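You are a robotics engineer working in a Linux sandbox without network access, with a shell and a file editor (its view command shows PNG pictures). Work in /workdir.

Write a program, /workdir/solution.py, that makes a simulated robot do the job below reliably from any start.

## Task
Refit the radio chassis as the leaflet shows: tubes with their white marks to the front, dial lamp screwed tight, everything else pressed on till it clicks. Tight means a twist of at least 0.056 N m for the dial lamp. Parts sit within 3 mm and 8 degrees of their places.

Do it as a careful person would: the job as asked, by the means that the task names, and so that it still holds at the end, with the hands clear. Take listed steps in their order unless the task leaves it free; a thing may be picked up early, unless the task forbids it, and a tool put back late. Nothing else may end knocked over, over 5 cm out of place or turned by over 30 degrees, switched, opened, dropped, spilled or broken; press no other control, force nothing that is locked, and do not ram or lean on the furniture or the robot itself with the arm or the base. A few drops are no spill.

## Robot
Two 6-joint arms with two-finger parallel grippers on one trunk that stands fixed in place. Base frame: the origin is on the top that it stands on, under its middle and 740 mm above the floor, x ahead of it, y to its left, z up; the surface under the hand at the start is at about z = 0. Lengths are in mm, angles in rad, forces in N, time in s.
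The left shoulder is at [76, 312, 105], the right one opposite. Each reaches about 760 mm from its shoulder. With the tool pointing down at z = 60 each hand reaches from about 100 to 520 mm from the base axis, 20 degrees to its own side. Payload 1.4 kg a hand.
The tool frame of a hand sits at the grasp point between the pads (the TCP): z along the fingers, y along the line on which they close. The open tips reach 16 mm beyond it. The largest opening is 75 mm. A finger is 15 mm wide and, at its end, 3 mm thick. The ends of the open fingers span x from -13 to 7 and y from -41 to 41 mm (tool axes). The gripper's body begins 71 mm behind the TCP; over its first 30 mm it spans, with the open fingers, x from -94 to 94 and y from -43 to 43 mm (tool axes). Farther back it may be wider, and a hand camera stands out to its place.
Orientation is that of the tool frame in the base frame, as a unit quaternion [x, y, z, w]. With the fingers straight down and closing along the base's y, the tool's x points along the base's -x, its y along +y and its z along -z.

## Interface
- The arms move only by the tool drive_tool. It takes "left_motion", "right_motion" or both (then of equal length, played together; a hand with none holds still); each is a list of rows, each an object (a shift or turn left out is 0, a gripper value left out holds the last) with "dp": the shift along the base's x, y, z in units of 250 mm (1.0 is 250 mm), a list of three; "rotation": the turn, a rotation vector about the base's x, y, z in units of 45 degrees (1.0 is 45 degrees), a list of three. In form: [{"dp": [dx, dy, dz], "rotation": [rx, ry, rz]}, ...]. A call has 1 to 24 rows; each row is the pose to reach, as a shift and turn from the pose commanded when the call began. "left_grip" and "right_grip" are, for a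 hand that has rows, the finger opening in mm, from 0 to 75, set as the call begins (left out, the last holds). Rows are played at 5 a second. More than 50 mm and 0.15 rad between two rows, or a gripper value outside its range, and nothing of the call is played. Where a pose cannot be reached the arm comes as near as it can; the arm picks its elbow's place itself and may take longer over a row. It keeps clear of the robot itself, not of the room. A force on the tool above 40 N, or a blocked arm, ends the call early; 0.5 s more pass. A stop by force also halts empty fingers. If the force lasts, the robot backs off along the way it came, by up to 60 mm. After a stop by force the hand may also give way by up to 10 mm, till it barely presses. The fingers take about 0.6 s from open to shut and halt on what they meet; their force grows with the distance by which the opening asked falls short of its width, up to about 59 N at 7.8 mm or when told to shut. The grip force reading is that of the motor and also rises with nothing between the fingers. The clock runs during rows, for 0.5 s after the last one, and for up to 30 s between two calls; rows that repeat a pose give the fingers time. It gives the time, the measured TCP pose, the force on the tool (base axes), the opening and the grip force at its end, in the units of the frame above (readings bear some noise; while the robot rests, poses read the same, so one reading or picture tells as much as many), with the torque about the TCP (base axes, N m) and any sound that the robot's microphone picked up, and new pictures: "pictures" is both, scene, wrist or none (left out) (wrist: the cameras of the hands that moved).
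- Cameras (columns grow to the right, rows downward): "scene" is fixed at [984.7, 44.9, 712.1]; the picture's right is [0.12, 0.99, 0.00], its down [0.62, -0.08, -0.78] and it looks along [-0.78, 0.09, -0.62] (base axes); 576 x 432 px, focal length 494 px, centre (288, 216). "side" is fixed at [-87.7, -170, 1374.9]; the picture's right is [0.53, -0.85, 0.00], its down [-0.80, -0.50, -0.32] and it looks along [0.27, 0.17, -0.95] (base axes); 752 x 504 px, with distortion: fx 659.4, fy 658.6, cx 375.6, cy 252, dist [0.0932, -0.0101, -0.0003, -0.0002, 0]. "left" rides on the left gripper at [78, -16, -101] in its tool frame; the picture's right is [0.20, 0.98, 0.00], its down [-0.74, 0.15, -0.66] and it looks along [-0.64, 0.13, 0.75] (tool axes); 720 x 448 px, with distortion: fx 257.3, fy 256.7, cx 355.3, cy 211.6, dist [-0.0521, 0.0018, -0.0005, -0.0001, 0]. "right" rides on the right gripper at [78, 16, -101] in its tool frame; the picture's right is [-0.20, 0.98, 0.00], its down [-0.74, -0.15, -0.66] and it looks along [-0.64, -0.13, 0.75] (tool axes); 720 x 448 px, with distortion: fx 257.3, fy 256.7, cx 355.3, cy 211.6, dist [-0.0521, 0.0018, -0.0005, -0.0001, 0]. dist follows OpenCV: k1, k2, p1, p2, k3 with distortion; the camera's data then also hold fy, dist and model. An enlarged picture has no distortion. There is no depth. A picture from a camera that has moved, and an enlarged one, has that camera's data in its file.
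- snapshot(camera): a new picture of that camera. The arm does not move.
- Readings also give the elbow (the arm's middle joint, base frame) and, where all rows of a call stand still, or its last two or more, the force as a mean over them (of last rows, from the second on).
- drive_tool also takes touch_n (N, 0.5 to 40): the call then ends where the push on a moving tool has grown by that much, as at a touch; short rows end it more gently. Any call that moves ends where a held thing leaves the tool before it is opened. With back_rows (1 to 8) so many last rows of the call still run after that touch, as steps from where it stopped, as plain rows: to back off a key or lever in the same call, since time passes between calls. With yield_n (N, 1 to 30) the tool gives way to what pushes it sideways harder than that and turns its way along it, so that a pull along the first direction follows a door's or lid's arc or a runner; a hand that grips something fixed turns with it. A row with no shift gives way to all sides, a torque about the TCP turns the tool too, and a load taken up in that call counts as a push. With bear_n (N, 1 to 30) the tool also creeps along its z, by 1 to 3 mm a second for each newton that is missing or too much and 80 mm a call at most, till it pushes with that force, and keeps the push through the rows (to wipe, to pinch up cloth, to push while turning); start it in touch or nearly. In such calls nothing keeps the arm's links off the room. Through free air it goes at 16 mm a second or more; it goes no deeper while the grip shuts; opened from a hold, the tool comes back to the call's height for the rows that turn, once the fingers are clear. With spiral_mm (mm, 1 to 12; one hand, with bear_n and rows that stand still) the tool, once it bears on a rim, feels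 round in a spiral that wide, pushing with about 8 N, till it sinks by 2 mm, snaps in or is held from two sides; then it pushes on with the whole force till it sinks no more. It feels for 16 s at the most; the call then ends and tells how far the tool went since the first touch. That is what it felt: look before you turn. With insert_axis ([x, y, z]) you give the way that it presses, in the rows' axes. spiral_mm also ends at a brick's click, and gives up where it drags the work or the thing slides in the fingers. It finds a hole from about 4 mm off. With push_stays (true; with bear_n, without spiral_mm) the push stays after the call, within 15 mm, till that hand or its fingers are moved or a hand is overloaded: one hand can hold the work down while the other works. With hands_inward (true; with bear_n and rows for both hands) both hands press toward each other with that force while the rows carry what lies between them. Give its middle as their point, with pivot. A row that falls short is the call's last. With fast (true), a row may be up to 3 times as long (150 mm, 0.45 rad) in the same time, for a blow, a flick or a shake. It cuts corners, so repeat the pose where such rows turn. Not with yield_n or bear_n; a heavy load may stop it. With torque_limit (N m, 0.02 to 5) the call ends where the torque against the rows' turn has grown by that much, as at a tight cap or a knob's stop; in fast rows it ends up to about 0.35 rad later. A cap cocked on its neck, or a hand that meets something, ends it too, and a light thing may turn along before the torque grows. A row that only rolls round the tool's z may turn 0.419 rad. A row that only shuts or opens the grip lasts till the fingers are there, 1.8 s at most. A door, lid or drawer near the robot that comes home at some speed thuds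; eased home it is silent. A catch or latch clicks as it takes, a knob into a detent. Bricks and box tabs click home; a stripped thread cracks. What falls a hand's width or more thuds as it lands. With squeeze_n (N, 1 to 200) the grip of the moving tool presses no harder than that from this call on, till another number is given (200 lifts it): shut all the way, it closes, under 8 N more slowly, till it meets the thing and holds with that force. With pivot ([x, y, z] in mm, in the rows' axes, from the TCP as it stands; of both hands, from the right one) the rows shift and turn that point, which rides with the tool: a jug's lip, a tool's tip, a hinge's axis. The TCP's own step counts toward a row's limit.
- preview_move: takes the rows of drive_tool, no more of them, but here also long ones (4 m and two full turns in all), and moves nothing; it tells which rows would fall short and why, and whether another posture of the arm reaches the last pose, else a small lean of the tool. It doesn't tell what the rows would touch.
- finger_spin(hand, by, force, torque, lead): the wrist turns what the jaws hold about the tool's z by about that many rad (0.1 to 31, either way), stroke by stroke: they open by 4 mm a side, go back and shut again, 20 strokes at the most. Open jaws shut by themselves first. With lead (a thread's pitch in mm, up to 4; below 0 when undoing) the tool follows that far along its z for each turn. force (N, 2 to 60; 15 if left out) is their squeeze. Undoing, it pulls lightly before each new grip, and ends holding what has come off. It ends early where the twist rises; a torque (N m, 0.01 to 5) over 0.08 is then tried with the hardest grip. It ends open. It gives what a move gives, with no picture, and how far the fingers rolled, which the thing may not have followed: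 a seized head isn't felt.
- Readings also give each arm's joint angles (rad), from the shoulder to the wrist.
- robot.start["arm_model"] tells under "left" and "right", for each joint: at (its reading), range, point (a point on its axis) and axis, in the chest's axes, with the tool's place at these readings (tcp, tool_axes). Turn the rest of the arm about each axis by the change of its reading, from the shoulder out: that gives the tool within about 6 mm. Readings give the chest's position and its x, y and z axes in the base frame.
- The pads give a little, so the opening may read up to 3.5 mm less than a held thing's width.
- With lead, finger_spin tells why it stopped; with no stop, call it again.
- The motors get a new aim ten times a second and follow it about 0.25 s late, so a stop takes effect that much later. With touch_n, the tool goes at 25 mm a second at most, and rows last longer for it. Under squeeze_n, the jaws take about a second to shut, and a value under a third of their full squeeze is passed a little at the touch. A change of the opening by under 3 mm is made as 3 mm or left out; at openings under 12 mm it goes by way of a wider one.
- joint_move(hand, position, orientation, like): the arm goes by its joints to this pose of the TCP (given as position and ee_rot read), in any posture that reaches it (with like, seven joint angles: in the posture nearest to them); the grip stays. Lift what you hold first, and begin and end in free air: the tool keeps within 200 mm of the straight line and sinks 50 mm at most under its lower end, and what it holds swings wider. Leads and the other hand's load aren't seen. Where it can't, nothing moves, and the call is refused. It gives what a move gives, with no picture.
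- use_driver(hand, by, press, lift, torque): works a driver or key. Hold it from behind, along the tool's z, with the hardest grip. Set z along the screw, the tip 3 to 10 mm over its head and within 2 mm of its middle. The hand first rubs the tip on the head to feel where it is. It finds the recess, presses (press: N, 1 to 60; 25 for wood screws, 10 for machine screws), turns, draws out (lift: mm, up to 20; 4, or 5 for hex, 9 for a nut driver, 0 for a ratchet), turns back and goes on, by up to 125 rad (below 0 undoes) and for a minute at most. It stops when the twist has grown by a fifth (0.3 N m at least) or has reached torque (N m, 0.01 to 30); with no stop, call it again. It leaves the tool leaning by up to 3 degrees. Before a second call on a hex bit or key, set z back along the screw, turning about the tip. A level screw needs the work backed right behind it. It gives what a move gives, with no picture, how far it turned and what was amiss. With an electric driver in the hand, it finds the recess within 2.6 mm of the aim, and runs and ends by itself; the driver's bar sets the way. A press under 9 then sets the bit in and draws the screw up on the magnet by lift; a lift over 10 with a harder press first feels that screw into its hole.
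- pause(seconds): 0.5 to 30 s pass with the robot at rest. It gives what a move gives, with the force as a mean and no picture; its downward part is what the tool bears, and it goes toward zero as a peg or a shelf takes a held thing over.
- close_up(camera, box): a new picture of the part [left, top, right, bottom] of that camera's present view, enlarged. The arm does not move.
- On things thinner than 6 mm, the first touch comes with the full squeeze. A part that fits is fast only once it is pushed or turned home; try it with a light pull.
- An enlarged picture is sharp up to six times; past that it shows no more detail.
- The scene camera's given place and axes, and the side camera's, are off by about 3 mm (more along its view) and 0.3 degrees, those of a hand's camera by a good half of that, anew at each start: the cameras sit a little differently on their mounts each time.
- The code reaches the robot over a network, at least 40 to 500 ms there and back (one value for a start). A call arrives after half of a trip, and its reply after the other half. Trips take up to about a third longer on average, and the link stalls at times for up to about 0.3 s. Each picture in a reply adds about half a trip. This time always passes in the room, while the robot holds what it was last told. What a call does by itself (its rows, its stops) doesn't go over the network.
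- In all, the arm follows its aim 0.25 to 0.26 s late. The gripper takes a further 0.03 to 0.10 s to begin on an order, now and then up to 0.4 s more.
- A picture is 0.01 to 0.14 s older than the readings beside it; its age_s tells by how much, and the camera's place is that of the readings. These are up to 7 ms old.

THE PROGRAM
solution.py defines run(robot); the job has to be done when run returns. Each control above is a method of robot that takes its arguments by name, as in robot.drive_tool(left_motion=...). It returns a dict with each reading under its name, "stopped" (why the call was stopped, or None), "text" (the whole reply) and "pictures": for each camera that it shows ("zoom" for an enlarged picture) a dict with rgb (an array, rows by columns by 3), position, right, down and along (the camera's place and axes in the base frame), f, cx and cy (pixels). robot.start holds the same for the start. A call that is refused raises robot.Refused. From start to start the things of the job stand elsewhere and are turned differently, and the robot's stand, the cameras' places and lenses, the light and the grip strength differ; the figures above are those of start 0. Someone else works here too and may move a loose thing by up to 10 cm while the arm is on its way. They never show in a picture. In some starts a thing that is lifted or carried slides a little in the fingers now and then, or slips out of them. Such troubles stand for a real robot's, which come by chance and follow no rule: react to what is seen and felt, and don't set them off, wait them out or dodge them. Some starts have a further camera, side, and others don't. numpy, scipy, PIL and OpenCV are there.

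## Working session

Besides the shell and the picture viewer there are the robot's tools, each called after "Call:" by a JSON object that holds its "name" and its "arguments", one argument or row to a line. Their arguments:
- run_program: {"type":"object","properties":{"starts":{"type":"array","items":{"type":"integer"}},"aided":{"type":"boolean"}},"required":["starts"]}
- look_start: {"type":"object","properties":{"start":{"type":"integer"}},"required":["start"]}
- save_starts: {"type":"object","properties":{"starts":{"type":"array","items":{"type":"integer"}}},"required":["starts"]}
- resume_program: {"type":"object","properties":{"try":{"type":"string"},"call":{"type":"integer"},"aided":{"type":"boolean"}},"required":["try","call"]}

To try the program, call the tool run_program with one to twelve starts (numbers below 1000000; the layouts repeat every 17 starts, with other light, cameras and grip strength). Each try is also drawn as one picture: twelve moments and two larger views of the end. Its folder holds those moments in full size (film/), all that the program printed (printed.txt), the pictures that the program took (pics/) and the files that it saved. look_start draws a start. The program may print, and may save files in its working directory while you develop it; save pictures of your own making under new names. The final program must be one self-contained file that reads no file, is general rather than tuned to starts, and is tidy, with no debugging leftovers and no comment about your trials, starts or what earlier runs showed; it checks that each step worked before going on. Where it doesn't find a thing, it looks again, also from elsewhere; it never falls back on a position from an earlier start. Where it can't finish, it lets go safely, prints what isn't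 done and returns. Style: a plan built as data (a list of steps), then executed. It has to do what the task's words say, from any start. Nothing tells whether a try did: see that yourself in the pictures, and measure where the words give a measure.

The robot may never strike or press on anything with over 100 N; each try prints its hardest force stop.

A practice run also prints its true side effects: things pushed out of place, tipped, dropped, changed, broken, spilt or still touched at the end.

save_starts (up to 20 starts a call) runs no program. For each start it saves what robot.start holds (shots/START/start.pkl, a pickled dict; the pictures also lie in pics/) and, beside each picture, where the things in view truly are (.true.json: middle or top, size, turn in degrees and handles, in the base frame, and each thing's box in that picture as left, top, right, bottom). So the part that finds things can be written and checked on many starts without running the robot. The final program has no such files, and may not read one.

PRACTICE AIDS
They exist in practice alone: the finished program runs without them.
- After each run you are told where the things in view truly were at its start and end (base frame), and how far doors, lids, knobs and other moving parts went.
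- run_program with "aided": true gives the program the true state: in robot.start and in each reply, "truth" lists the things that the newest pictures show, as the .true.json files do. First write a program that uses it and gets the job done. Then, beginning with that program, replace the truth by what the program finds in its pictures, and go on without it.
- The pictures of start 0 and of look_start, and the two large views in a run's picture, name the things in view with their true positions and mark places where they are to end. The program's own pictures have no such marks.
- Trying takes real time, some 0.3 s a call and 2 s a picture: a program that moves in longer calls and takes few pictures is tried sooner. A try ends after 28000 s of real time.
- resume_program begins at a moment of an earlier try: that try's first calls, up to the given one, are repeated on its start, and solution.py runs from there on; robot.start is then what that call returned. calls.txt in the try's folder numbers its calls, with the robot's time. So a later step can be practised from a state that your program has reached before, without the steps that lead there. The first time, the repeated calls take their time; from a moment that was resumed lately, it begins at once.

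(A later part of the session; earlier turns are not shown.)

```bash
cd /workdir && cat src/80_job.py
```

```text
# ---------------------------------------------------------------- handling the parts

KEY_IN_THE_WAY = 6.5  # a tube that stays higher above its seat has to be turned
WIGGLES = np.array([5, -5, 10, -10, 15, -15]) * DEG
AIMS = [(0, 0), (0, 0), (1.8, 0), (-1.8, 0), (0, 1.8), (0, -1.8)]  # beside a place, along and across the line of sight
LAMP_TWIST = 0.11  # N m beyond the wrist's own friction
LIGHT_SQUEEZE, FIRM_SQUEEZE = 12, 28  # with either, the fingers slip on the tight lamp before its thread suffers
LAMP_THREAD = 1.6 / (2 * np.pi)  # mm for each rad


def squeezed(part, height, tool):
    """A part's pose once fingers that closed on it at this height have brought it between them and square."""
    held, across, axis = part.on_axis(height), tool[:3, 1], part.pose[:3, 2]
    aside, skew = (origin(tool) - held) @ across, across @ axis
    step = np.r_[across * (aside - np.clip(aside, -2, 2)), np.cross(across, axis) * skew * (abs(skew) < 0.7)]
    return motion(step, held) @ part.pose


class Fitter:
    """Carries the parts to the chassis and makes them fast."""

    def __init__(self, robot):
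        self.link, self.world = Link(robot), World()
        self.arms, self.eyes = Arms(self.link, self.world), Eyes(self.link, self.world)
        self.scout = Scout(self.arms, self.eyes, self.world)
        self.carry, self.lost_at, self.secured = None, None, []

    def survey(self):
        self.scout.survey()

    def secure(self):
        """Take away from the board's edge what the least jolt might set rolling, the most tilted first."""
        if self.carry:
            self.deliver()
        for part in sorted(self.world.loose(), key=lambda part: -abs(part.pose[2, 2])):
            if part in self.world.parts and part not in self.secured and self.world.may_roll_off(part):
                self.secured.append(part)
                self.scout.inspect(part)
                if part.inspected and self.world.may_roll_off(part):
                    self.take(part, self.plan(part, self.world.seat(part.kind, PLACES[part.kind][0]), due=False))
                    self.deliver()

    def fit(self, kind, place):
        """Bring a part of this kind to its place, setting it down and taking it anew where that is needed."""
        for _ in range(6):
            if not self.carry:
                self.pick(kind, self.world.seat(kind, place))
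            if self.deliver():
                return
        raise Setback("no grasp fits its place")

    def pick(self, kind, seat):
        for _ in range(8):
            if not self.world.loose(kind) or self.lost_at is not None:
                self.scout.seek([], [kind], origin(seat) if self.lost_at is None else self.lost_at)
                self.lost_at = None
            if not self.world.loose(kind):
                break
            carry, part = min(((self.plan(part, seat), part) for part in self.world.loose(kind)),
                              key=lambda option: option[0].cost)
            if part.inspected:
                return self.take(part, carry)
            self.scout.inspect(part)
        raise Setback(f"no {KINDS[kind].name} was found to take")

    def plan(self, part, seat, due=True):
        """A tube that has fallen over goes back to its rack first, where its mark can be read."""
        if part.spec.mark and not part.keyed and lean(part.pose) > 20 * DEG:
            seat = self.world.upright_rests(part)[0]
        carry = plan_carry(self.arms, self.world, part, seat, due)
        if carry.cost > RESCUE_COST + CARRY_COST:
            carry = min(carry, plan_rescue(self.arms, self.world, part, seat), key=lambda carry: carry.cost)
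        return carry

    def roomy_opening(self, arm, part, tool, width):
        """The opening at which the fingers have the most room between the part and its neighbours."""
        q, bodies = arm.solve(tool)[0][None], self.world.bodies(part)
        return max(np.minimum(width + 2 * np.array([3.5, FINGER_GAP, 7, 10]), 75),
                   key=lambda opening: min(arm.clearance(q, bodies, opening)[0] + 2, (opening - width) / 2))

    def reach(self, part, carry):
        """Bring the open fingers around the part."""
        arm, lift = carry.arm, lift_of(part, part.pose)
        opening = self.roomy_opening(arm, part, part.pose @ carry.grasp, carry.hold[2])
        self.arms.travel(arm, arm.solve(backed_off(part.pose @ carry.grasp, lift))[0], opening)
        arm.resync()
        self.eyes.check(part, self.eyes.look(arm))
        tool = part.pose @ carry.grasp
        arm.line(backed_off(tool, lift - 10), backed_off(tool, 1))
        self.close_in(part, carry, 2.5)

    def close_in(self, part, carry, tolerance):
        arm = carry.arm
        for _ in range(3):
            self.eyes.check(part, self.eyes.look(arm))
            if norm(origin(arm.tool) - origin(part.pose @ carry.grasp)) < tolerance:
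                break
            arm.line(part.pose @ carry.grasp, pace=SLOW)

    def take(self, part, carry):
        if np.isinf(carry.cost):
            part.inspected = False
            raise Setback(f"no hand can get at the {part.spec.name}")
        arm, (height, _, width) = carry.arm, carry.hold
        for other in self.world.loose():
            other.inspected, other.inspections = False, 0
        self.world.failed_tools.append((arm, part.pose @ carry.grasp))
        self.reach(part, carry)
        arm.grip(0, rows=2, squeeze_n=200)
        if not -6 < arm.opening - width < 4:
            raise Setback(f"the fingers did not close on the {part.spec.name}")
        view = self.eyes.look(arm)
        part.pose = squeezed(part, height, arm.tool)
        self.eyes.check(part, view)
        arm.grasp = arm.first_grasp = inverse(part.pose) @ arm.tool
        arm.load, part.views, self.carry = part, [], carry
        arm.rise(lift_of(part, part.pose))
        self.world.failed_tools.pop()

    def has_slid(self, arm):
        """Look at the held part in free air; a slip counts if a second view, from higher up, bears it out."""
        self.eyes.check_load(arm)
        grasp = self.eyes.better_grasp(arm)
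        if grasp is None:
            return False
        arm.line(shift(z=14) @ arm.tool @ turn("z", 5 * DEG))
        self.eyes.check_load(arm)
        grasp = self.eyes.better_grasp(arm, grasp)
        if grasp is not None:
            arm.grasp = arm.first_grasp = grasp
            arm.load.pose, arm.load.views = arm.tool @ inverse(grasp), arm.load.views[:1]
        return True

    def deliver(self):
        """Bring the held part to the carry's goal and let go; tell whether that was its place on the chassis."""
        arm, part = self.carry.arm, self.carry.arm.load
        for _ in range(3):
            carry = self.carry = replan_carry(self.arms, self.world, self.carry)
            self.arms.travel(arm, arm.solve(shift(z=lift_of(part, carry.goal)) @ carry.goal @ arm.grasp)[0])
            if not self.has_slid(arm):
                break
        arm.resync()
        self.carry = carry._replace(goal=None, final=False)
        self.world.failed_tools.append((arm, carry.goal @ arm.grasp))
        put = self.press_on if carry.final and part.kind != "lamp" else self.set_down
        x, y, _ = origin(carry.goal) - origin(arm.tool @ arm.model.camera_mount())
        asides = rotate(turn("z", np.arctan2(y, x)), stack(*np.transpose(AIMS), 0))
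        if not any(put(arm, shift(*aside) @ carry.goal) for aside in asides):
            raise Setback(f"the {part.spec.name} did not go home")
        self.world.failed_tools.pop()
        arm.load, self.carry = None, None
        part.pose = carry.goal if carry.final else shift(*origin(part.pose)[:2] - origin(carry.goal)[:2]) @ carry.goal
        part.fitted = part.inspected = carry.final
        arm.grip(self.roomy_opening(arm, part, arm.tool, carry.hold[2]), rows=2)
        arm.rise(lift_of(part, part.pose))
        if carry.final and not self.eyes.refit(part, [self.eyes.look(arm)], certainty(0.5, 0.5, 2, *[0.004] * 3)):
            self.doubt(part)
        return part.fitted

    def doubt(self, part):
        """Look at a fitted part from elsewhere; it counts as loose if it is not at its place."""
        place = part.middle
        self.world.dropped.add(part.kind)
        self.scout.inspect(part)
        part.fitted = part in self.world.parts and norm(part.middle - place) < 7

    def hover(self, arm, goal, height, tolerance):
        """Hold the part just over this height, lined up so that it sinks onto its place."""
        for _ in range(3):
            arm.line(shift(z=height + 6 - origin(goal)[2]) @ goal @ arm.grasp)
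            if not self.has_slid(arm):
                break
        path = jacobian(arm.q, arm.tip)[1]
        drift = path / path[2] * (height - origin(arm.load.pose)[2])
        arm.align(arm.tip, origin(goal) - drift, tolerance)

    def set_down(self, arm, goal):
        """Lower the held part onto the table or into a hole; tell whether it has got there."""
        x, y, z = origin(goal)
        rim = max(z, self.world.floor(np.array([x]), y)[0]) if lean(goal) < 45 * DEG else z
        into_hole = rim > z + 1
        self.hover(arm, goal, *((rim, 0.6) if into_hole else (rim + 3, 5)))
        arm.sink(arm.tip, rim - 2)
        arm.press(goal @ arm.grasp, 2)
        arm.relax()
        self.eyes.check_load(arm)
        return origin(arm.load.pose)[2] < (rim - 3.5 if into_hole else z + 14)

    def press_on(self, arm, goal):
        """Lower the held part onto its place and press it on; tell whether it has clicked home."""
        part, self.link.sounds = arm.load, ""
        for gate in part.spec.gates:
            if origin(part.pose)[2] > gate - 3 or gate == part.spec.gates[-1]:
                self.hover(arm, goal, gate, 0.6 if gate == part.spec.gates[-1] else 1.2)
        arm.sink(arm.tip, part.spec.gates[-1] - 4)
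        try:
            self.push_home(arm, goal)
        except Setback:
            if not self.link.clicked:
                raise
        arm.relax()
        self.eyes.check_load(arm)
        return self.link.clicked and origin(part.pose)[2] < origin(goal)[2] + 4.5

    def push_home(self, arm, goal):
        """Press harder and harder until it clicks, but not while the part stands on the rim of its place."""
        def gap():
            return origin(part.pose)[2] - origin(goal)[2]

        def push():
            arm.press(shift(z=max(gap() - 4, 0)) @ goal @ turn("z", twist) @ arm.grasp, force)

        part, twist = arm.load, 0
        for force in range(6, part.spec.push + 13, 6):
            if self.link.clicked:
                break
            push()
            if force == 12 and origin(part.pose)[2] > part.spec.gates[-1] - 1:
                break
            if force == 12 and part.keyed:
                for twist in WIGGLES[:(gap() > KEY_IN_THE_WAY) * len(WIGGLES)]:
                    push()
                    if gap() < KEY_IN_THE_WAY:
                        break

    def stroke(self, part, carry, angle, limit=np.inf):
        """Turn the hand clockwise about the part's axis, up to this twist, and back with open fingers."""
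        arm, twists = carry.arm, []
        start, screw = arm.tool, (0, 0, -LAMP_THREAD, 0, 0, -1)
        for angles in np.linspace(0, angle, 12 * round(angle / (30 * DEG))).reshape(-1, 12):
            arm.follow([arm.joints(motion(np.outer(angles, screw), origin(part.pose)) @ start)], 0.8)
            twists.append(arm.read("ft_torque")[2])
            if twists[-1] > limit:
                break
        if arm.opening < carry.hold[2] + 5:
            part.pose = shift(z=max(-LAMP_THREAD * angles[-1], part.spec.seat - origin(part.pose)[2])) @ part.pose
        arm.grip(carry.hold[2] + 20, rows=2)
        arm.follow([arm.joints(part.pose @ turn("z", np.linspace(-angles[-1], 0, 40)) @ carry.grasp)], FAST)
        self.close_in(part, carry, 1.5)
        return np.array(twists)

    def tighten(self, kind, place):
        """Run the lamp down in a light grip, then turn it in a firmer one until two strokes in a row find it tight."""
        for part in [part for part in self.world.parts if part.kind == kind and part.fitted and not part.inspected]:
            self.doubt(part)
        if self.carry or self.world.loose(kind) or self.world.missing(kind):
            self.fit(kind, place)
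        part = next(part for part in self.world.parts if part.kind == kind)
        carry, angle = plan_twist(self.arms, self.world, part)
        self.world.failed_tools.append((carry.arm, part.pose @ carry.grasp))
        self.reach(part, carry)
        friction, squeeze, tight = self.stroke(part, carry, angle).mean(), LIGHT_SQUEEZE, []
        while tight[-2:] != [True, True]:
            if len(tight) * angle > 7 * 2 * np.pi:
                raise Setback(f"the {part.spec.name} does not get tight")
            carry.arm.grip(0, rows=5, squeeze_n=squeeze)
            twists = self.stroke(part, carry, angle, friction + LAMP_TWIST) - friction
            tight.append(squeeze == FIRM_SQUEEZE and twists[-1] > LAMP_TWIST)
            if twists.mean() > LAMP_TWIST / 3 or len(tight) * angle > 3.5 * 2 * np.pi:
                squeeze = FIRM_SQUEEZE
        self.world.failed_tools.pop()
        carry.arm.rise(lift_of(part, part.pose))

    def recover(self):
        """Lift the working hand clear, with its part if it still has one."""
        for arm in self.arms:
            if arm.load and arm.empty:
                self.world.parts.remove(arm.load)
                self.world.dropped.add(arm.load.kind)
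                self.lost_at, arm.load, self.carry = arm.load.middle, None, None
            if not arm.parked:
                arm.aim = leading(arm.q, 0)
                arm.resync()
                if not arm.load:
                    arm.grip(min(arm.opening + 14, 75), rows=2)
                if origin(arm.tool)[2] < 170:
                    arm.rise(40)

    def put_away(self):
        """Set down at a free place what is still held."""
        if self.carry:
            self.carry = self.carry._replace(goal=None, final=False)
            self.deliver()

    def withdraw(self):
        """Take both hands away; a part that has found no place is lowered onto what is under it."""
        if self.carry:
            arm, part = self.carry.arm, self.carry.arm.load
            with suppress(Setback):
                for _ in range(8):
                    gap = distance_to(self.world.bodies(part), apply(part.pose, part.shape.skin(8))).min()
                    arm.line(shift(z=-max(gap, 0)) @ arm.tool, pace=SLOW)
            arm.load, self.carry = None, None
            self.recover()
        self.arms.park()
```

```bash
cd /workdir && cat src/65_plan.py
```

```text
# ---------------------------------------------------------------- choosing grasps and paths

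PITCHES = np.arange(-140, 141, 10) * DEG  # between the tool and the part's axis; above 0 the camera sees its side
SPINS = np.arange(24) * 15 * DEG
FINGER_GAP = 5  # room between an open finger and the part
CARRY_COST, RESCUE_COST = 4.0, 12.0

Carry = namedtuple("Carry", "arm hold grasp seat goal final cost")
NO_CARRY = Carry(*[None] * 6, np.inf)

# poses: a place, by the part's turn about its own axis; ahead: the cost of the carries that follow from there.
# costs: that and the cost of each grasp there; fair: a total cost at which no later station is worth trying.
Station = namedtuple("Station", "poses final costs ahead fair")


def grasp_at(height, depth, pitch, spin):
    return turn("z", spin) @ shift(z=height) @ turn("y", -pitch) @ HAND_DOWN @ shift(z=-depth)


@lru_cache(None)
def grasps(kind):
    """The tool's poses in a part's frame, by hold, pitch and spin."""
    height, depth, _ = np.array(KINDS[kind].holds).T[:, :, None, None]
    return grasp_at(height, depth, PITCHES[:, None], SPINS)


def lift_of(part, pose):
    """How far above this pose the part, or the open hand around it, starts and ends a journey."""
    if lean(pose) > 45 * DEG:
        return 42
    z = origin(pose)[2]
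    return max(part.shape.high[2] - part.spec.holds[0][0] + 25, (z > PLATE - 3) * (part.spec.gates[0] + 20 - z))


def hand_costs(arm, world, part, poses, holding, opening, push=0):
    """How awkward it is to hold the part at these poses with these grasps; infinite where it cannot be done."""
    tools = poses @ holding
    lift = lift_of(part, poses.reshape(-1, 4, 4)[0])
    (q, _), room = arm.solve(np.array([tools, backed_off(tools, lift)]))
    pressing = q + deflection(q, origin(inverse(holding)), (0, 0, -push))
    room = np.minimum(room.min(0), joint_room(pressing) + 0.04)
    usable = (room > (0.01 if arm.load else 0.04)) & (tools[:, 2, 2] < -0.3)
    usable &= lag(q, pressing) < 1.15 * MOST_LAG
    costs = np.where(usable, 0.5 * (1 + tools[:, 2, 2]) + (np.maximum(0.25 - room, 0) / 0.2) ** 2, np.inf)
    costs += (np.maximum(lag(q, pressing) - 85, 0) / 20) ** 2 + world.mistrust(arm, tools)
    if usable.any():
        gap = arm.clearance(q[usable], world.bodies(part), opening, enough=8)
        tightness = 2 * (1 - gap / 8) ** 2 + 1.5 * np.maximum(2 - gap, 0)
        costs[usable] += np.where(gap > (-2.5 if arm.load else 0), tightness, np.inf)
    return costs


def grasp_costs(arms, world, part, pose, seating=False):
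    """The cost of each grasp at this pose: by the part's turn about its own axis, arm, hold, pitch and spin."""
    table = grasps(part.kind)
    costs = np.full((len(arms), *table.shape[:3]), np.inf, np.float32)
    for arm, arm_costs in zip(arms, costs):
        for hold, (_, _, width) in enumerate(part.spec.holds):
            down = (pose @ table[hold])[..., 2, 2] < -0.3
            arm_costs[hold][down] = 0.2 * hold + hand_costs(
                arm, world, part, pose, table[hold][down], width + 2 * FINGER_GAP, seating * part.spec.push)
    costs += seating * ((PITCHES[:, None] - 15 * DEG) / (25 * DEG)) ** 2
    return np.stack([np.roll(costs, -k, -1) for k in range(len(SPINS))])


def stations(arms, world, part, seat, due):
    """Where the part may be brought: its seat if it is due, then places to take it anew, ever more carries away."""
    table = grasp_costs(arms, world, part, seat, True)[:1 if part.keyed else None]
    if np.isinf(table).all():
        raise Setback(f"no hand has room at the place of the {part.spec.name}")
    if due:
        yield Station(seat @ turn("z", SPINS[:len(table)]), origin(seat)[2] > RACK, table, 0, CARRY_COST + 2)
    onward = table.min(0)
    for carries, rests in enumerate([world.upright_rests, world.lying_rests, world.upright_rests], 1):
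        before, rests = onward, rests(part)
        detours = [(norm(origin(rest) - part.middle) + norm(origin(rest) - origin(seat))) / 1000 for rest in rests]
        for tried, i in enumerate(np.argsort(detours), 1):
            table = grasp_costs(arms, world, part, rests[i])
            ahead = (table + before).min((1, 2, 3, 4)) + CARRY_COST + detours[i]
            table += ahead.reshape(-1, 1, 1, 1, 1)
            onward = np.minimum(onward, table.min(0))
            fair = CARRY_COST * carries + (1 + 0.1 * tried if tried < len(rests) else CARRY_COST + 2)
            yield Station(rests[i] @ turn("z", SPINS), False, table, ahead, fair)


def plan_carry(arms, world, part, seat, due):
    """The next carry on the part's way to its seat."""
    picking, best = grasp_costs(arms, world, part, part.pose)[0], NO_CARRY
    for station in stations(arms, world, part, seat, due) if np.isfinite(picking).any() else []:
        costs = picking + station.costs
        spin, arm, *grasp = np.unravel_index(costs.argmin(), costs.shape)
        if costs.min() < best.cost:
            best = Carry(arms[arm], part.spec.holds[grasp[0]], grasps(part.kind)[tuple(grasp)], seat,
                         station.poses[spin], station.final, costs.min())
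        if best.cost < station.fair:
            break
    return best


def rescue_costs(arm, world, part, span, twist, samples):
    """The grasps for rows of height, depth, pitch, spin and offset between the fingers, and what each costs."""
    height, depth, pitch, spin, offset = samples.T
    centred = grasp_at(height, depth, pitch, spin) @ turn("z", twist)
    tools, table, costs = part.pose @ centred, centred @ shift(y=offset), np.full(len(samples), np.inf)
    fair = np.flatnonzero((tools[:, 2, 2] < -0.5) & (np.abs(tools[:, 2, 1]) < 0.6))[:4000]
    if len(fair):
        fingers = apply(centred[fair], finger_points(span)).reshape(-1, 3)
        closing = part.shape.distance(fingers, 1).reshape(len(fair), -1).min(1) > -0.8
        costs[fair] = hand_costs(arm, world, part, part.pose, table[fair], span + 2 * FINGER_GAP)
        costs[fair[~closing]] = np.inf
    costs += (np.maximum(depth - 6, 0) / 4) ** 2 + (offset / 5) ** 2 + (height / part.shape.high[2] - 0.6) ** 2
    return table, costs


def plan_rescue(arms, world, part, seat):
    """Any grasp that gets a part out of a tight place: with the fingertips, by wedging it aside, or end to end."""
    length, random, best = part.shape.high[2], np.random.default_rng(len(world.failed_tools)), NO_CARRY
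    ways = [(width, 0, (low, 2, PITCHES[0], -4, -8), (high, 14, PITCHES[-1], 4, 8))
            for width, low, high in part.spec.barrels]
    ways += [(length, twist * DEG, (length / 2, 2, 60 * DEG, -4, -2), (length / 2, 13, 100 * DEG, 4, 2))
             for twist in (90, -90) if length < 45]
    for arm, (span, twist, low, high) in product(arms, ways):
        samples = random.uniform(low, high, (30000, 5))
        for scatter in np.outer((0.08, 0.03, 0), np.subtract(high, low)):
            table, costs = rescue_costs(arm, world, part, span, twist, samples)
            i = costs.argmin()
            if RESCUE_COST + costs[i] < best.cost:
                best = Carry(arm, (*samples[i, :2], span), table[i], seat, None, False, RESCUE_COST + costs[i])
            samples = random.normal(samples[i], scatter * (1, 2, 0.5, 0.5, 2), (800, 5)).clip(low, high)
    return best


def replan_carry(arms, world, carry):
    """The carry, with another goal if it has none or the part has slid so that its goal is out of reach."""
    def costs(goals, final):
        return hand_costs(arm, world, part, goals, arm.grasp, carry.hold[2] + 2 * FINGER_GAP, final * part.spec.push)

    arm, part, best = carry.arm, carry.arm.load, NO_CARRY
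    if carry.goal is not None and np.isfinite(costs(carry.goal[None], carry.final)).all():
        return carry
    for station in stations(arms, world, part, carry.seat, carry.final):
        total = costs(station.poses, station.final) + np.minimum(station.ahead, 2 * RESCUE_COST)
        if total.min() < best.cost:
            best = carry._replace(goal=station.poses[total.argmin()], final=station.final, cost=total.min())
        if best.cost < station.fair:
            break
    if best is NO_CARRY:
        raise Setback(f"there is no place in reach for the {part.spec.name}")
    return best


def plan_twist(arms, world, part):
    """The arm and the first grasp of the longest stroke about the part's axis, and the angle of that stroke."""
    hold, options = part.spec.holds[-1], []
    for arm in arms:
        for holding in grasps(part.kind)[-1, np.abs(PITCHES - 5 * DEG) < 20 * DEG]:
            ends = hand_costs(arm, world, part, part.pose, holding, hold[2] + 2 * FINGER_GAP)
            q, room = arm.solve(part.pose @ holding)
            free = (room > 0.07) & (arm.clearance(q, world.bodies(part), hold[2] + 20) > 3)
            for first, steps in zip(*grid(np.flatnonzero(np.isfinite(ends)), np.arange(2, 13))):
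                way = (first - np.arange(steps + 1)) % len(SPINS)
                if free[way].all() and np.abs(np.diff(q[way, 5])).max() < 1:
                    cost = ends[way[[0, -1]]].mean() + 24 / steps + 40 * (1 + holding[0, 2, 2])
                    options.append((Carry(arm, hold, holding[first], part.pose, part.pose, True, cost), SPINS[steps]))
    if not options:
        raise Setback(f"no hand has room to turn the {part.spec.name}")
    return min(options, key=lambda option: option[0].cost)


def plan_path(arm, bodies, goal, opening):
    """Straight legs in joint space from where the arm is to the goal, as clear of everything as can be."""
    def ways_out(q):
        up, way = grid((30, 70, 120, 180), (0, 1, 2))
        x, y = 70 * np.array([(0, 0), (-np.cos(q[0]), -np.sin(q[0])), (1, 0)])[way].T
        lifted = arm.solve(shift(x, y, up) @ arm.trim @ arm.model.tool(q))[0].clip(JOINT_LOW + 0.09, JOINT_HIGH - 0.09)
        lifted[:, 2] = np.maximum(lifted[:, 2], STRETCHED - 0.1)
        return [*lifted, np.r_[q[0], arm.rest[1:5], q[5]]]

    def dense(i, j):
        return np.linspace(stops[i], stops[j], lengths[i, j])

    def shortfall(path):
        away = norm(origin(arm.model.tool(path))[:, None] - end_points)
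        wanted = np.minimum((end_gaps - 2 + 0.25 * away).min(1), 16)
        return max(0, (wanted - arm.clearance(path, bodies, opening, grasp)).max())

    stops, grasp = np.array([arm.q, goal, *ways_out(arm.q), *ways_out(goal)]), arm.grasp if arm.load else None
    end_points, end_gaps = origin(arm.model.tool(stops[:2])), arm.clearance(stops[:2], bodies, opening, grasp)
    lengths = 2 + (np.abs(stops[:, None] - stops) @ JOINT_LEVERS / 14).astype(int)
    costs, shortfalls = lengths + 3.0, {}
    while True:
        before = dijkstra(costs, indices=0, return_predecessors=True)[1]
        route = [(before[1], 1)]
        while route[0][0]:
            route.insert(0, (before[route[0][0]], route[0][0]))
        if all(leg in shortfalls for leg in route):
            break
        for leg in set(route) - set(shortfalls):
            shortfalls[leg] = shortfalls[leg[::-1]] = shortfall(dense(*leg))
            costs[leg] = costs[leg[::-1]] = costs[leg] + 20 * shortfalls[leg] * (1 + shortfalls[leg])
    if max(shortfalls[leg] for leg in route) > 12:
        raise Setback("there is no free path")
    return [dense(*leg) for leg in route]


def plan_viewpoint(arm, world, unseen, target, distance, way, earlier):
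    """The cost and the joint angles of a look at the target about this way, unlike the earlier views."""
    bearing, tilt, roll, scale = grid(spread(0, 2 * np.pi, 0.5), np.arange(0, 61, 12) * DEG,
                                      spread(0, 2 * np.pi, 0.4), (0.8, 1, 1.25))
    tools = turn("z", bearing) @ turn("y", -tilt) @ turn("z", roll - bearing) @ HAND_DOWN
    cameras = tools @ arm.model.camera_mount()
    sight = rotate(cameras, unit(np.array([[0, -0.35, 1]])))[:, 0]
    tools[:, :3, 3] = target - distance * scale[:, None] * sight - origin(cameras)
    q, room = arm.model.joints(tools)
    cost = 3 * (1 - sight @ unit(np.array(way))) + np.abs(scale - 1) + 0.15 * np.abs(q - arm.q).max(1)
    cost, bodies = cost + world.mistrust(arm, tools), world.bodies()
    for view in earlier:
        cost += 1.5 * np.exp(-(norm(unit(target - origin(view.pose)) - sight) / 0.35) ** 2)
    best = np.argsort(np.where(room > 0.1, cost, np.inf))[:min(300, (room > 0.1).sum())]
    if len(best):
        rays = target - sight[best, None] * np.linspace(0.2 * distance, 0.8 * distance, 16)[:, None]
        free = arm.clearance(q[best], [*bodies, *unseen], 75) > 15
        free &= distance_to([*bodies, arm.robot], rays, 4).min(1) > 3
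        if free.any():
            return cost[best[free][0]], q[best[free][0]]
    return np.inf, None
```

```bash
cd /workdir && cat src/30_vision.py src/50_motion.py
```

```text
# ---------------------------------------------------------------- pictures

Fit = namedtuple("Fit", "move information quality count")
SIGHT_STEPS = np.geomspace(1.2, 260, 36)[:, None]


def camera_pose(picture):
    u, _, v = np.linalg.svd(stack(picture["right"], picture["down"], picture["along"]))
    return frame(picture["position"], u @ v)


def sample(image, uv):
    return cv2.remap(image, uv[..., 0].astype(np.float32), uv[..., 1].astype(np.float32), cv2.INTER_LINEAR)


class View:
    """A picture, the pose of its camera, and the part of it that the robot hides."""

    def __init__(self, picture, pose):
        self.pose, self.rgb = pose, picture["rgb"]
        self.focal = np.array([picture["f"], picture.get("fy", picture["f"])], float)
        self.centre = np.array([picture["cx"], picture["cy"]]) - 0.5
        self.lens = np.array(picture.get("dist", np.zeros(5)), float)
        self.blind = np.zeros(self.rgb.shape[:2], np.uint8)
        self.cast = np.zeros(3)  # what the camera adds to every tone
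        self.posture = None  # the arm that took it, its joint angles and their strain

    def moved(self, pose):
        view = copy(self)
        view.pose = pose
        return view

    @lru_cache(3)
    def gradient(self):
        tone = cv2.GaussianBlur(np.sqrt(self.rgb.astype(np.float32) / 255 + 0.03), (0, 0), 0.8)
        return [cv2.Sobel(tone, cv2.CV_32F, *way) / 8 for way in ((1, 0), (0, 1))]

    def tones(self, points):
        """The redness, yellowness and lightness of the picture at these points."""
        uv = self.project(points.reshape(-1, 3))
        rgb = [ndimage.map_coordinates(self.rgb[..., i], uv.T[::-1], float, 1) for i in range(3)]
        red, green, blue = np.log(np.array(rgb) + 8)
        return stack(red - green, 2 * green - red - blue, (red + green + blue) / 3).reshape(points.shape) - self.cast

    def pixels(self, local):
        x, y = np.moveaxis((local[..., :2] / np.maximum(local[..., 2:], 1e-3)).clip(-2.1, 2.1), -1, 0)
        k1, k2, p1, p2, k3 = self.lens
        r = x * x + y * y
        scale = 1 + r * (k1 + r * (k2 + r * k3))
        return np.stack([x * scale + 2 * p1 * x * y + p2 * (r + 2 * x * x),
                         y * scale + 2 * p2 * x * y + p1 * (r + 2 * y * y)], -1) * self.focal + self.centre

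    def project(self, points):
        return self.pixels(apply(inverse(self.pose), points))

    def shows(self, points, uv=None):
        """Which points fall on the picture, clear of the robot."""
        uv = self.project(points) if uv is None else uv
        size = np.array(self.blind.shape[::-1])
        i = uv.astype(int).clip(0, size - 1)
        ahead = (points - origin(self.pose)) @ self.pose[:3, 2] > 15
        return ahead & ((uv > 3) & (uv < size - 4)).all(-1) & (self.blind[i[..., 1], i[..., 0]] == 0)

    def sees(self, points, bodies):
        """Which points are shown and hidden by none of the bodies."""
        seen = self.shows(points)
        sight = origin(self.pose) - points[seen]
        steps = np.minimum(SIGHT_STEPS, norm(sight)[:, None, None])
        seen[seen] = distance_to(bodies, points[seen, None] + unit(sight)[:, None] * steps, 1).min(1) > -0.45
        return seen

    def hide(self, hulls, margin=5):
        """Leave the convex hulls of these point sets out of every measurement."""
        mask = np.zeros_like(self.blind)
        for points in hulls:
            local = apply(inverse(self.pose), points)
            local = local[local[:, 2] > 2]
            if len(local) > 2:
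                hull = cv2.convexHull((local[:, :2] / local[:, 2:]).astype(np.float32))[:, 0]
                outline = np.linspace(hull, np.roll(hull, -1, 0), 12, axis=1).reshape(-1, 2)
                cv2.fillPoly(mask, [self.pixels(stack(*outline.T, 1)).astype(np.int32)], 1)
        self.blind = self.blind | cv2.dilate(mask, np.ones((2 * margin + 1,) * 2, np.uint8))
        return self

    def normals(self, points, tangents):
        uv = self.project(points)
        along = unit(self.project(points + 0.2 * tangents) - uv)
        return uv, along[..., ::-1] * (-1, 1)

    @lru_cache(4)
    def edge_maps(self, blur):
        """For eight directions, how much more edge there is at each pixel than around it."""
        (gx, gy), maps = self.gradient(), []
        for a in np.arange(8) * np.pi / 8:
            c, s = np.float32(np.cos(a)), np.float32(np.sin(a))
            edge = np.maximum(norm(gx * c + gy * s) - norm(gy * c - gx * s), 0) ** 2
            edge = cv2.dilate(edge / (edge + 0.03 ** 2), np.ones((3, 3)))
            maps.append(cv2.GaussianBlur(edge, (0, 0), blur) - cv2.GaussianBlur(edge, (0, 0), 6 + 2 * blur))
        return np.array(maps, np.float16)

    def edge_peaks(self, uv, normal, reach):
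        """Places and strengths of the edges met along each normal."""
        along = np.arange(-reach, reach + 0.25, 0.5)
        gx, gy = (sample(g, uv[:, None] + normal[:, None] * along[:, None]) for g in self.gradient())
        c, s = normal[:, 0, None, None], normal[:, 1, None, None]
        edge = np.maximum(norm(gx * c + gy * s) - norm(gy * c - gx * s), 0)
        before, here, after = edge[:, :-2], edge[:, 1:-1], edge[:, 2:]
        peak = (here >= before) & (here > after)
        place = along[1:-1] + peak * 0.25 * (before - after) / np.minimum(before + after - 2 * here, -1e-9)
        return place, peak * here ** 2 / (here ** 2 + 0.025 ** 2)


def edge_scores(view, shape, poses, blur=1.2, thin=1):
    """For each pose, the sum of the edge evidence on the shape's outline and the number of points shown."""
    maps, totals, counts = view.edge_maps(blur), [], []
    size = np.array(view.blind.shape[::-1])
    for batch in np.array_split(poses, 1 + len(poses) * (len(shape.creases) + len(shape.walls)) // (thin * 100000)):
        points, tangents, facing = shape.edges(origin(inverse(batch) @ view.pose), thin)
        points = apply(batch, points)
        uv, normal = view.normals(points, rotate(batch, tangents))
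        shown = facing & view.shows(points, uv)
        i = np.rint(uv).astype(int).clip(0, size - 1)
        way = np.rint(np.arctan2(normal[..., 1], normal[..., 0]) * 8 / np.pi).astype(int) % 8
        totals.append((maps[way, i[..., 1], i[..., 0]] * shown).sum(-1, dtype=float))
        counts.append(shown.sum(-1))
    return np.concatenate(totals), np.concatenate(counts)


def register(views, bodies, others, about, prior, widths=(4, 2.5, 1.5, 1, 0.8)):
    """The small joint motion of the bodies that lays their edges on those of the views.

    The prior is the information matrix of that motion about the given point.
    """
    def edges(view, move):
        found = []
        for body in bodies:
            pose = move @ body.pose
            points, tangents, facing = body.shape.edges(origin(inverse(pose) @ view.pose))
            found.append((apply(pose, points), rotate(pose, tangents), facing))
        return [np.concatenate(column) for column in zip(*found)]

    move, total, visible = np.eye(4), np.zeros(6), []
    for view in views:
        points, _, facing = edges(view, move)
        facing[facing] = view.sees(points[facing], [*bodies, *others])
        visible.append(facing)
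    for width in widths:
        rows = []
        for view, seen in zip(views, visible):
            points, tangents, facing = edges(view, move)
            keep = seen & facing & view.shows(points)
            if keep.any():
                points = points[keep]
                uv, normal = view.normals(points, tangents[keep])
                slope = stack(*[((view.project(points + 0.01 * e) - uv) * normal).sum(1) * 100 for e in np.eye(3)])
                rows.append((np.c_[slope, np.cross(points - about, slope)],
                             *view.edge_peaks(uv, normal, 3 * width + 1)))
        if not rows:
            return Fit(np.eye(4), np.zeros((6, 6)), 0.0, 0)
        jacobian, place, strength = (np.vstack(column) for column in zip(*rows))
        step = np.zeros(6)
        for _ in range(6):
            belief = strength * np.exp(-0.5 * ((place - (jacobian @ step)[:, None]) / width) ** 2)
            support = belief.sum(1)
            aim = (belief * place).sum(1) / (support + 1e-9)
            weight = support / (support + 0.15)
            weighted = jacobian.T * weight / (2 * width) ** 2
            information = weighted @ jacobian
            step = np.linalg.solve(information + prior, weighted @ aim - prior @ total)
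        move, total = motion(step, about) @ move, total + step
    return Fit(move, information, weight.mean(), len(weight))


def certainty(*deviations, axes=None):
    """The information matrix for these standard deviations, along the axes of a pose if one is given."""
    information = np.diag(1 / np.square(np.array(deviations, float)))
    if axes is None:
        return information
    turned = np.kron(np.eye(2), axes[:3, :3])
    return turned @ information @ turned.T
# ---------------------------------------------------------------- moving an arm

FAST, BRISK, SLOW = 1.0, 0.4, 0.12  # shares of the longest row
ROW_SHIFT, ROW_TURN = 40.0, 0.115
MOST_LAG = 118.0  # an arm that is held back farther from its aim counts as blocked

# By how much each joint must aim ahead, backwards and forwards, to move against its friction.
LEAD = np.array([(-0.38, -1.1, -1.17, -0.75, -0.62, -0.5), (0.38, 0.92, 0.68, 0.78, 0.62, 0.5)]) * DEG


class Setback(Exception):
    """A move did not go as planned; the step starts again from what is seen."""


class Link:
    """The robot, its latest readings and what it has heard."""

    def __init__(self, robot):
        self.robot, self.readings, self.sounds = robot, robot.start, ""

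    @property
    def clicked(self):
        """Whether something has snapped in and not come out again."""
        return self.sounds.rfind("snap") > self.sounds.rfind("pop")

    def call(self, control, **arguments):
        try:
            reply = getattr(self.robot, control)(**arguments)
        except self.robot.Refused as refusal:
            raise Setback(f"{control} was refused: {refusal}") from refusal
        self.readings = {**self.readings, **reply}
        self.sounds += str(reply.get("heard", ""))
        return reply


def deflection(q, point, force):
    """How far beyond q the soft joints must aim to press with this force at a point of the tool's frame."""
    return jacobian(q, point) @ np.asarray(force, float) / (1000 * STIFFNESS)


def lag(q, aim):
    return norm(origin(link_frames(aim)[6]) - origin(link_frames(q)[6]))


def leading(q, way):
    """The aim at which the joints come to q when they move this way."""
    return q + LEAD.mean(0) + way * (LEAD[1] - LEAD[0]) / 2


def backed_off(tool, distance):
    """The tool moved as steeply upward as it can without sweeping its fingers sideways."""
    across = tool[..., :3, 1]
    return frame(origin(tool) + distance * unit((0, 0, 1) - across * across[..., 2:]), tool[..., :3, :3])


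class Arm:
    def __init__(self, link, side):
        self.link, self.side = link, side
        self.aim, self.rest = self.q, np.array([0.95 * SIDES[side], -0.45, 0.1, -0.25, 0, 0])
        camera = camera_pose(link.readings["pictures"][side])
        self.model = ArmModel(side, inverse(FEET[side] @ link_frames(self.q)[6]) @ camera)
        self.trim = np.eye(4)  # what the last picture showed to be left of the model's error
        self.palm = palm_points(side)
        self.robot = Body(robot_shape(SIDES[side]), np.eye(4))
        self.load, self.grasp = None, None  # the held part, and the tool's pose in its frame
        self.first_grasp = None  # that pose as it was when the part was taken or last slid

    def read(self, name):
        return np.array(self.link.readings[f"{self.side}_{name}"], float)

    @property
    def q(self):
        q = self.read("joint angles")[[0, 1, 3, 4, 5, 6]] - np.array([0, 0, 1, 1, 1, 0]) * np.pi / 2
        return q * (-1, 1, 1, 1, -1, -1) if self.side == "left" else q

    @property
    def opening(self):
        return float(self.read("grip_width"))

    @property
    def empty(self):
        return self.opening < 3.5

    @property
    def parked(self):
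        return np.abs(self.q - self.rest).max() < 0.1

    @property
    def strain(self):
        return STIFFNESS * (self.q - self.aim)

    @property
    def tool(self):
        return self.trim @ self.model.tool(self.q, self.strain)

    @property
    def tip(self):
        """The lower end of the held part, in the tool's frame."""
        return origin(inverse(self.grasp))

    def solve(self, tool):
        return self.model.joints(inverse(self.trim) @ tool)

    def joints(self, tool):
        return self.model.joints(inverse(self.trim) @ tool, self.strain)[0]

    def clearance(self, q, bodies, opening, grasp=None, enough=17):
        """How far the hand, the forearm and the load stay from the bodies, beyond what each needs."""
        tools, links = self.trim @ self.model.tool(q), link_frames(q)
        pieces = [(apply(tools, finger_points(opening)), 0), (apply(tools, self.palm), 5)]
        if grasp is not None:
            pieces.append((apply(tools @ inverse(grasp), self.load.shape.skin(12)), 0))
        spine = np.concatenate([apply(links[2], FOREARM), apply(links[3], WRIST)], -2)
        pieces.append((apply(self.model.base(self.model.terms), spine), 42))
        gaps = [distance_to([*bodies, self.robot], points, need + enough).min(-1) - need for points, need in pieces]
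        return np.min([*gaps, self_clearance(self.side, q)], 0)

    def commanded(self, q):
        return self.model.foot @ link_frames(q)[6]

    def play(self, aims, grip=None, **options):
        """Send joint aims as rows of the tool's pose."""
        aims = np.clip(aims, JOINT_LOW + 0.012, JOINT_HIGH - 0.012)
        while len(aims):
            batch, aims = np.split(self.split(np.vstack([self.aim, aims])), [24])
            steps = difference(self.commanded(self.aim), self.commanded(batch))
            arguments = {f"{self.side}_motion": [
                {"dp": (step[:3] / 250).tolist(), "rotation": (step[3:] / (45 * DEG)).tolist()} for step in steps]}
            if grip is not None:
                arguments[f"{self.side}_grip"] = float(grip)
            reply = self.link.call("drive_tool", **arguments, **options)
            self.aim = batch[-1]
            if self.load:
                self.load.pose = self.tool @ inverse(self.grasp)
            if reply["stopped"] or "out of reach" in reply["text"]:
                self.aim = leading(self.q, 0)
                self.resync()
                if reply["stopped"] or lag(self.q, batch[-1]) > 20:
                    raise Setback(reply["stopped"] or "a pose was out of reach")

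    def split(self, aims):
        """The aims after the first, with more put in wherever a row would be too long."""
        tools = self.commanded(aims)
        steps = difference(tools[:-1], tools[1:])
        counts = np.ceil(np.maximum(norm(steps[:, :3]) / 47, norm(steps[:, 3:]) / 0.14) + 1e-6).astype(int)
        return np.vstack([np.linspace(a, b, n + 1)[1:] for a, b, n in zip(aims, aims[1:], counts)])

    def paced(self, path, pace):
        """Points of a dense joint path, one for each row, starting and ending gently."""
        tools = self.commanded(path)
        steps = difference(tools[:-1], tools[1:])
        cost = np.maximum(norm(steps[:, :3]) / ROW_SHIFT, norm(steps[:, 3:]) / ROW_TURN) / pace
        done = np.r_[0, np.cumsum(cost + 1e-9)]
        rows = np.arange(np.ceil(done[-1] + 0.5 + (pace > SLOW)))
        ramp = np.minimum(np.minimum((rows + 1) / 2, (len(rows) - rows) / 3), 1)
        marks = np.cumsum(ramp) / ramp.sum() * done[-1]
        return stack(*[np.interp(marks, done, column) for column in path.T])

    def follow(self, legs, pace, **options):
        """Move along dense joint paths, aiming ahead of them by what friction takes."""
        rows = np.vstack([self.paced(leg, pace) for leg in legs])
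        way = np.clip(np.diff(np.vstack([legs[0][:1], rows]), axis=0) / (0.03 * DEG), -1, 1)
        aims = leading(rows, way)
        self.play(np.vstack([aims, aims[-1]]), **options)

    def line(self, *tools, pace=BRISK):
        shares = np.linspace(0, 1, 20)
        self.follow([self.joints(blend(a, b, shares)) for a, b in zip((self.tool, *tools), tools)], pace)

    def rise(self, height):
        self.line(shift(z=height) @ self.tool if self.load else backed_off(self.tool, height))

    def resync(self):
        """Set the commanded pose to the aim outright; rows only shift it, so what they fell short by stays in it."""
        pose = self.commanded(self.aim)
        with suppress(Setback):
            self.link.call("joint_move", hand=self.side, position=origin(pose).tolist(),
                           orientation=Rotation.from_matrix(pose[:3, :3]).as_quat().tolist(),
                           like=self.read("joint angles").tolist())

    def grip(self, opening, rows=1, **options):
        self.play(np.array([self.aim] * rows), grip=opening, **options)

    def align(self, point, target, tolerance, tries=6):
        """Bring a point of the tool's frame over the target with the joints that have the least friction."""
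        for attempt in range(tries + 1):
            miss = (target - apply(self.tool, point))[:2]
            if norm(miss) < tolerance or attempt == tries:
                return norm(miss)
            levers = jacobian(self.q, point)[:, :2] * np.array([1, 0, 0, 1, 1, 0])[:, None]
            change = np.linalg.lstsq(levers.T, miss, rcond=None)[0]
            change *= np.abs(change) * norm(levers) > 0.2
            self.play(np.array([leading(self.q + change, np.sign(change))] * 2))

    def sink(self, point, height):
        """Lower a point of the tool's frame to this height with the shoulder alone."""
        way = np.array([0, 1, 0, 0, 0, 0])
        change = way * (height - apply(self.tool, point)[2]) / jacobian(self.q, point)[1, 2]
        self.ease(leading(self.q + change, way))

    def press(self, tool, force):
        """Aim for this pose and bear down on the held part's lower end with this force."""
        q = self.joints(tool)
        beyond = deflection(q, self.tip, (0, 0, -force))
        self.ease(leading(q + beyond * min(1, MOST_LAG / lag(self.q, q + beyond)), 0))

    def relax(self):
        self.ease(leading(self.q, 0))

    def ease(self, aim):
        self.play(np.vstack([np.linspace(self.aim, aim, 4)[1:], aim, aim]))
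```

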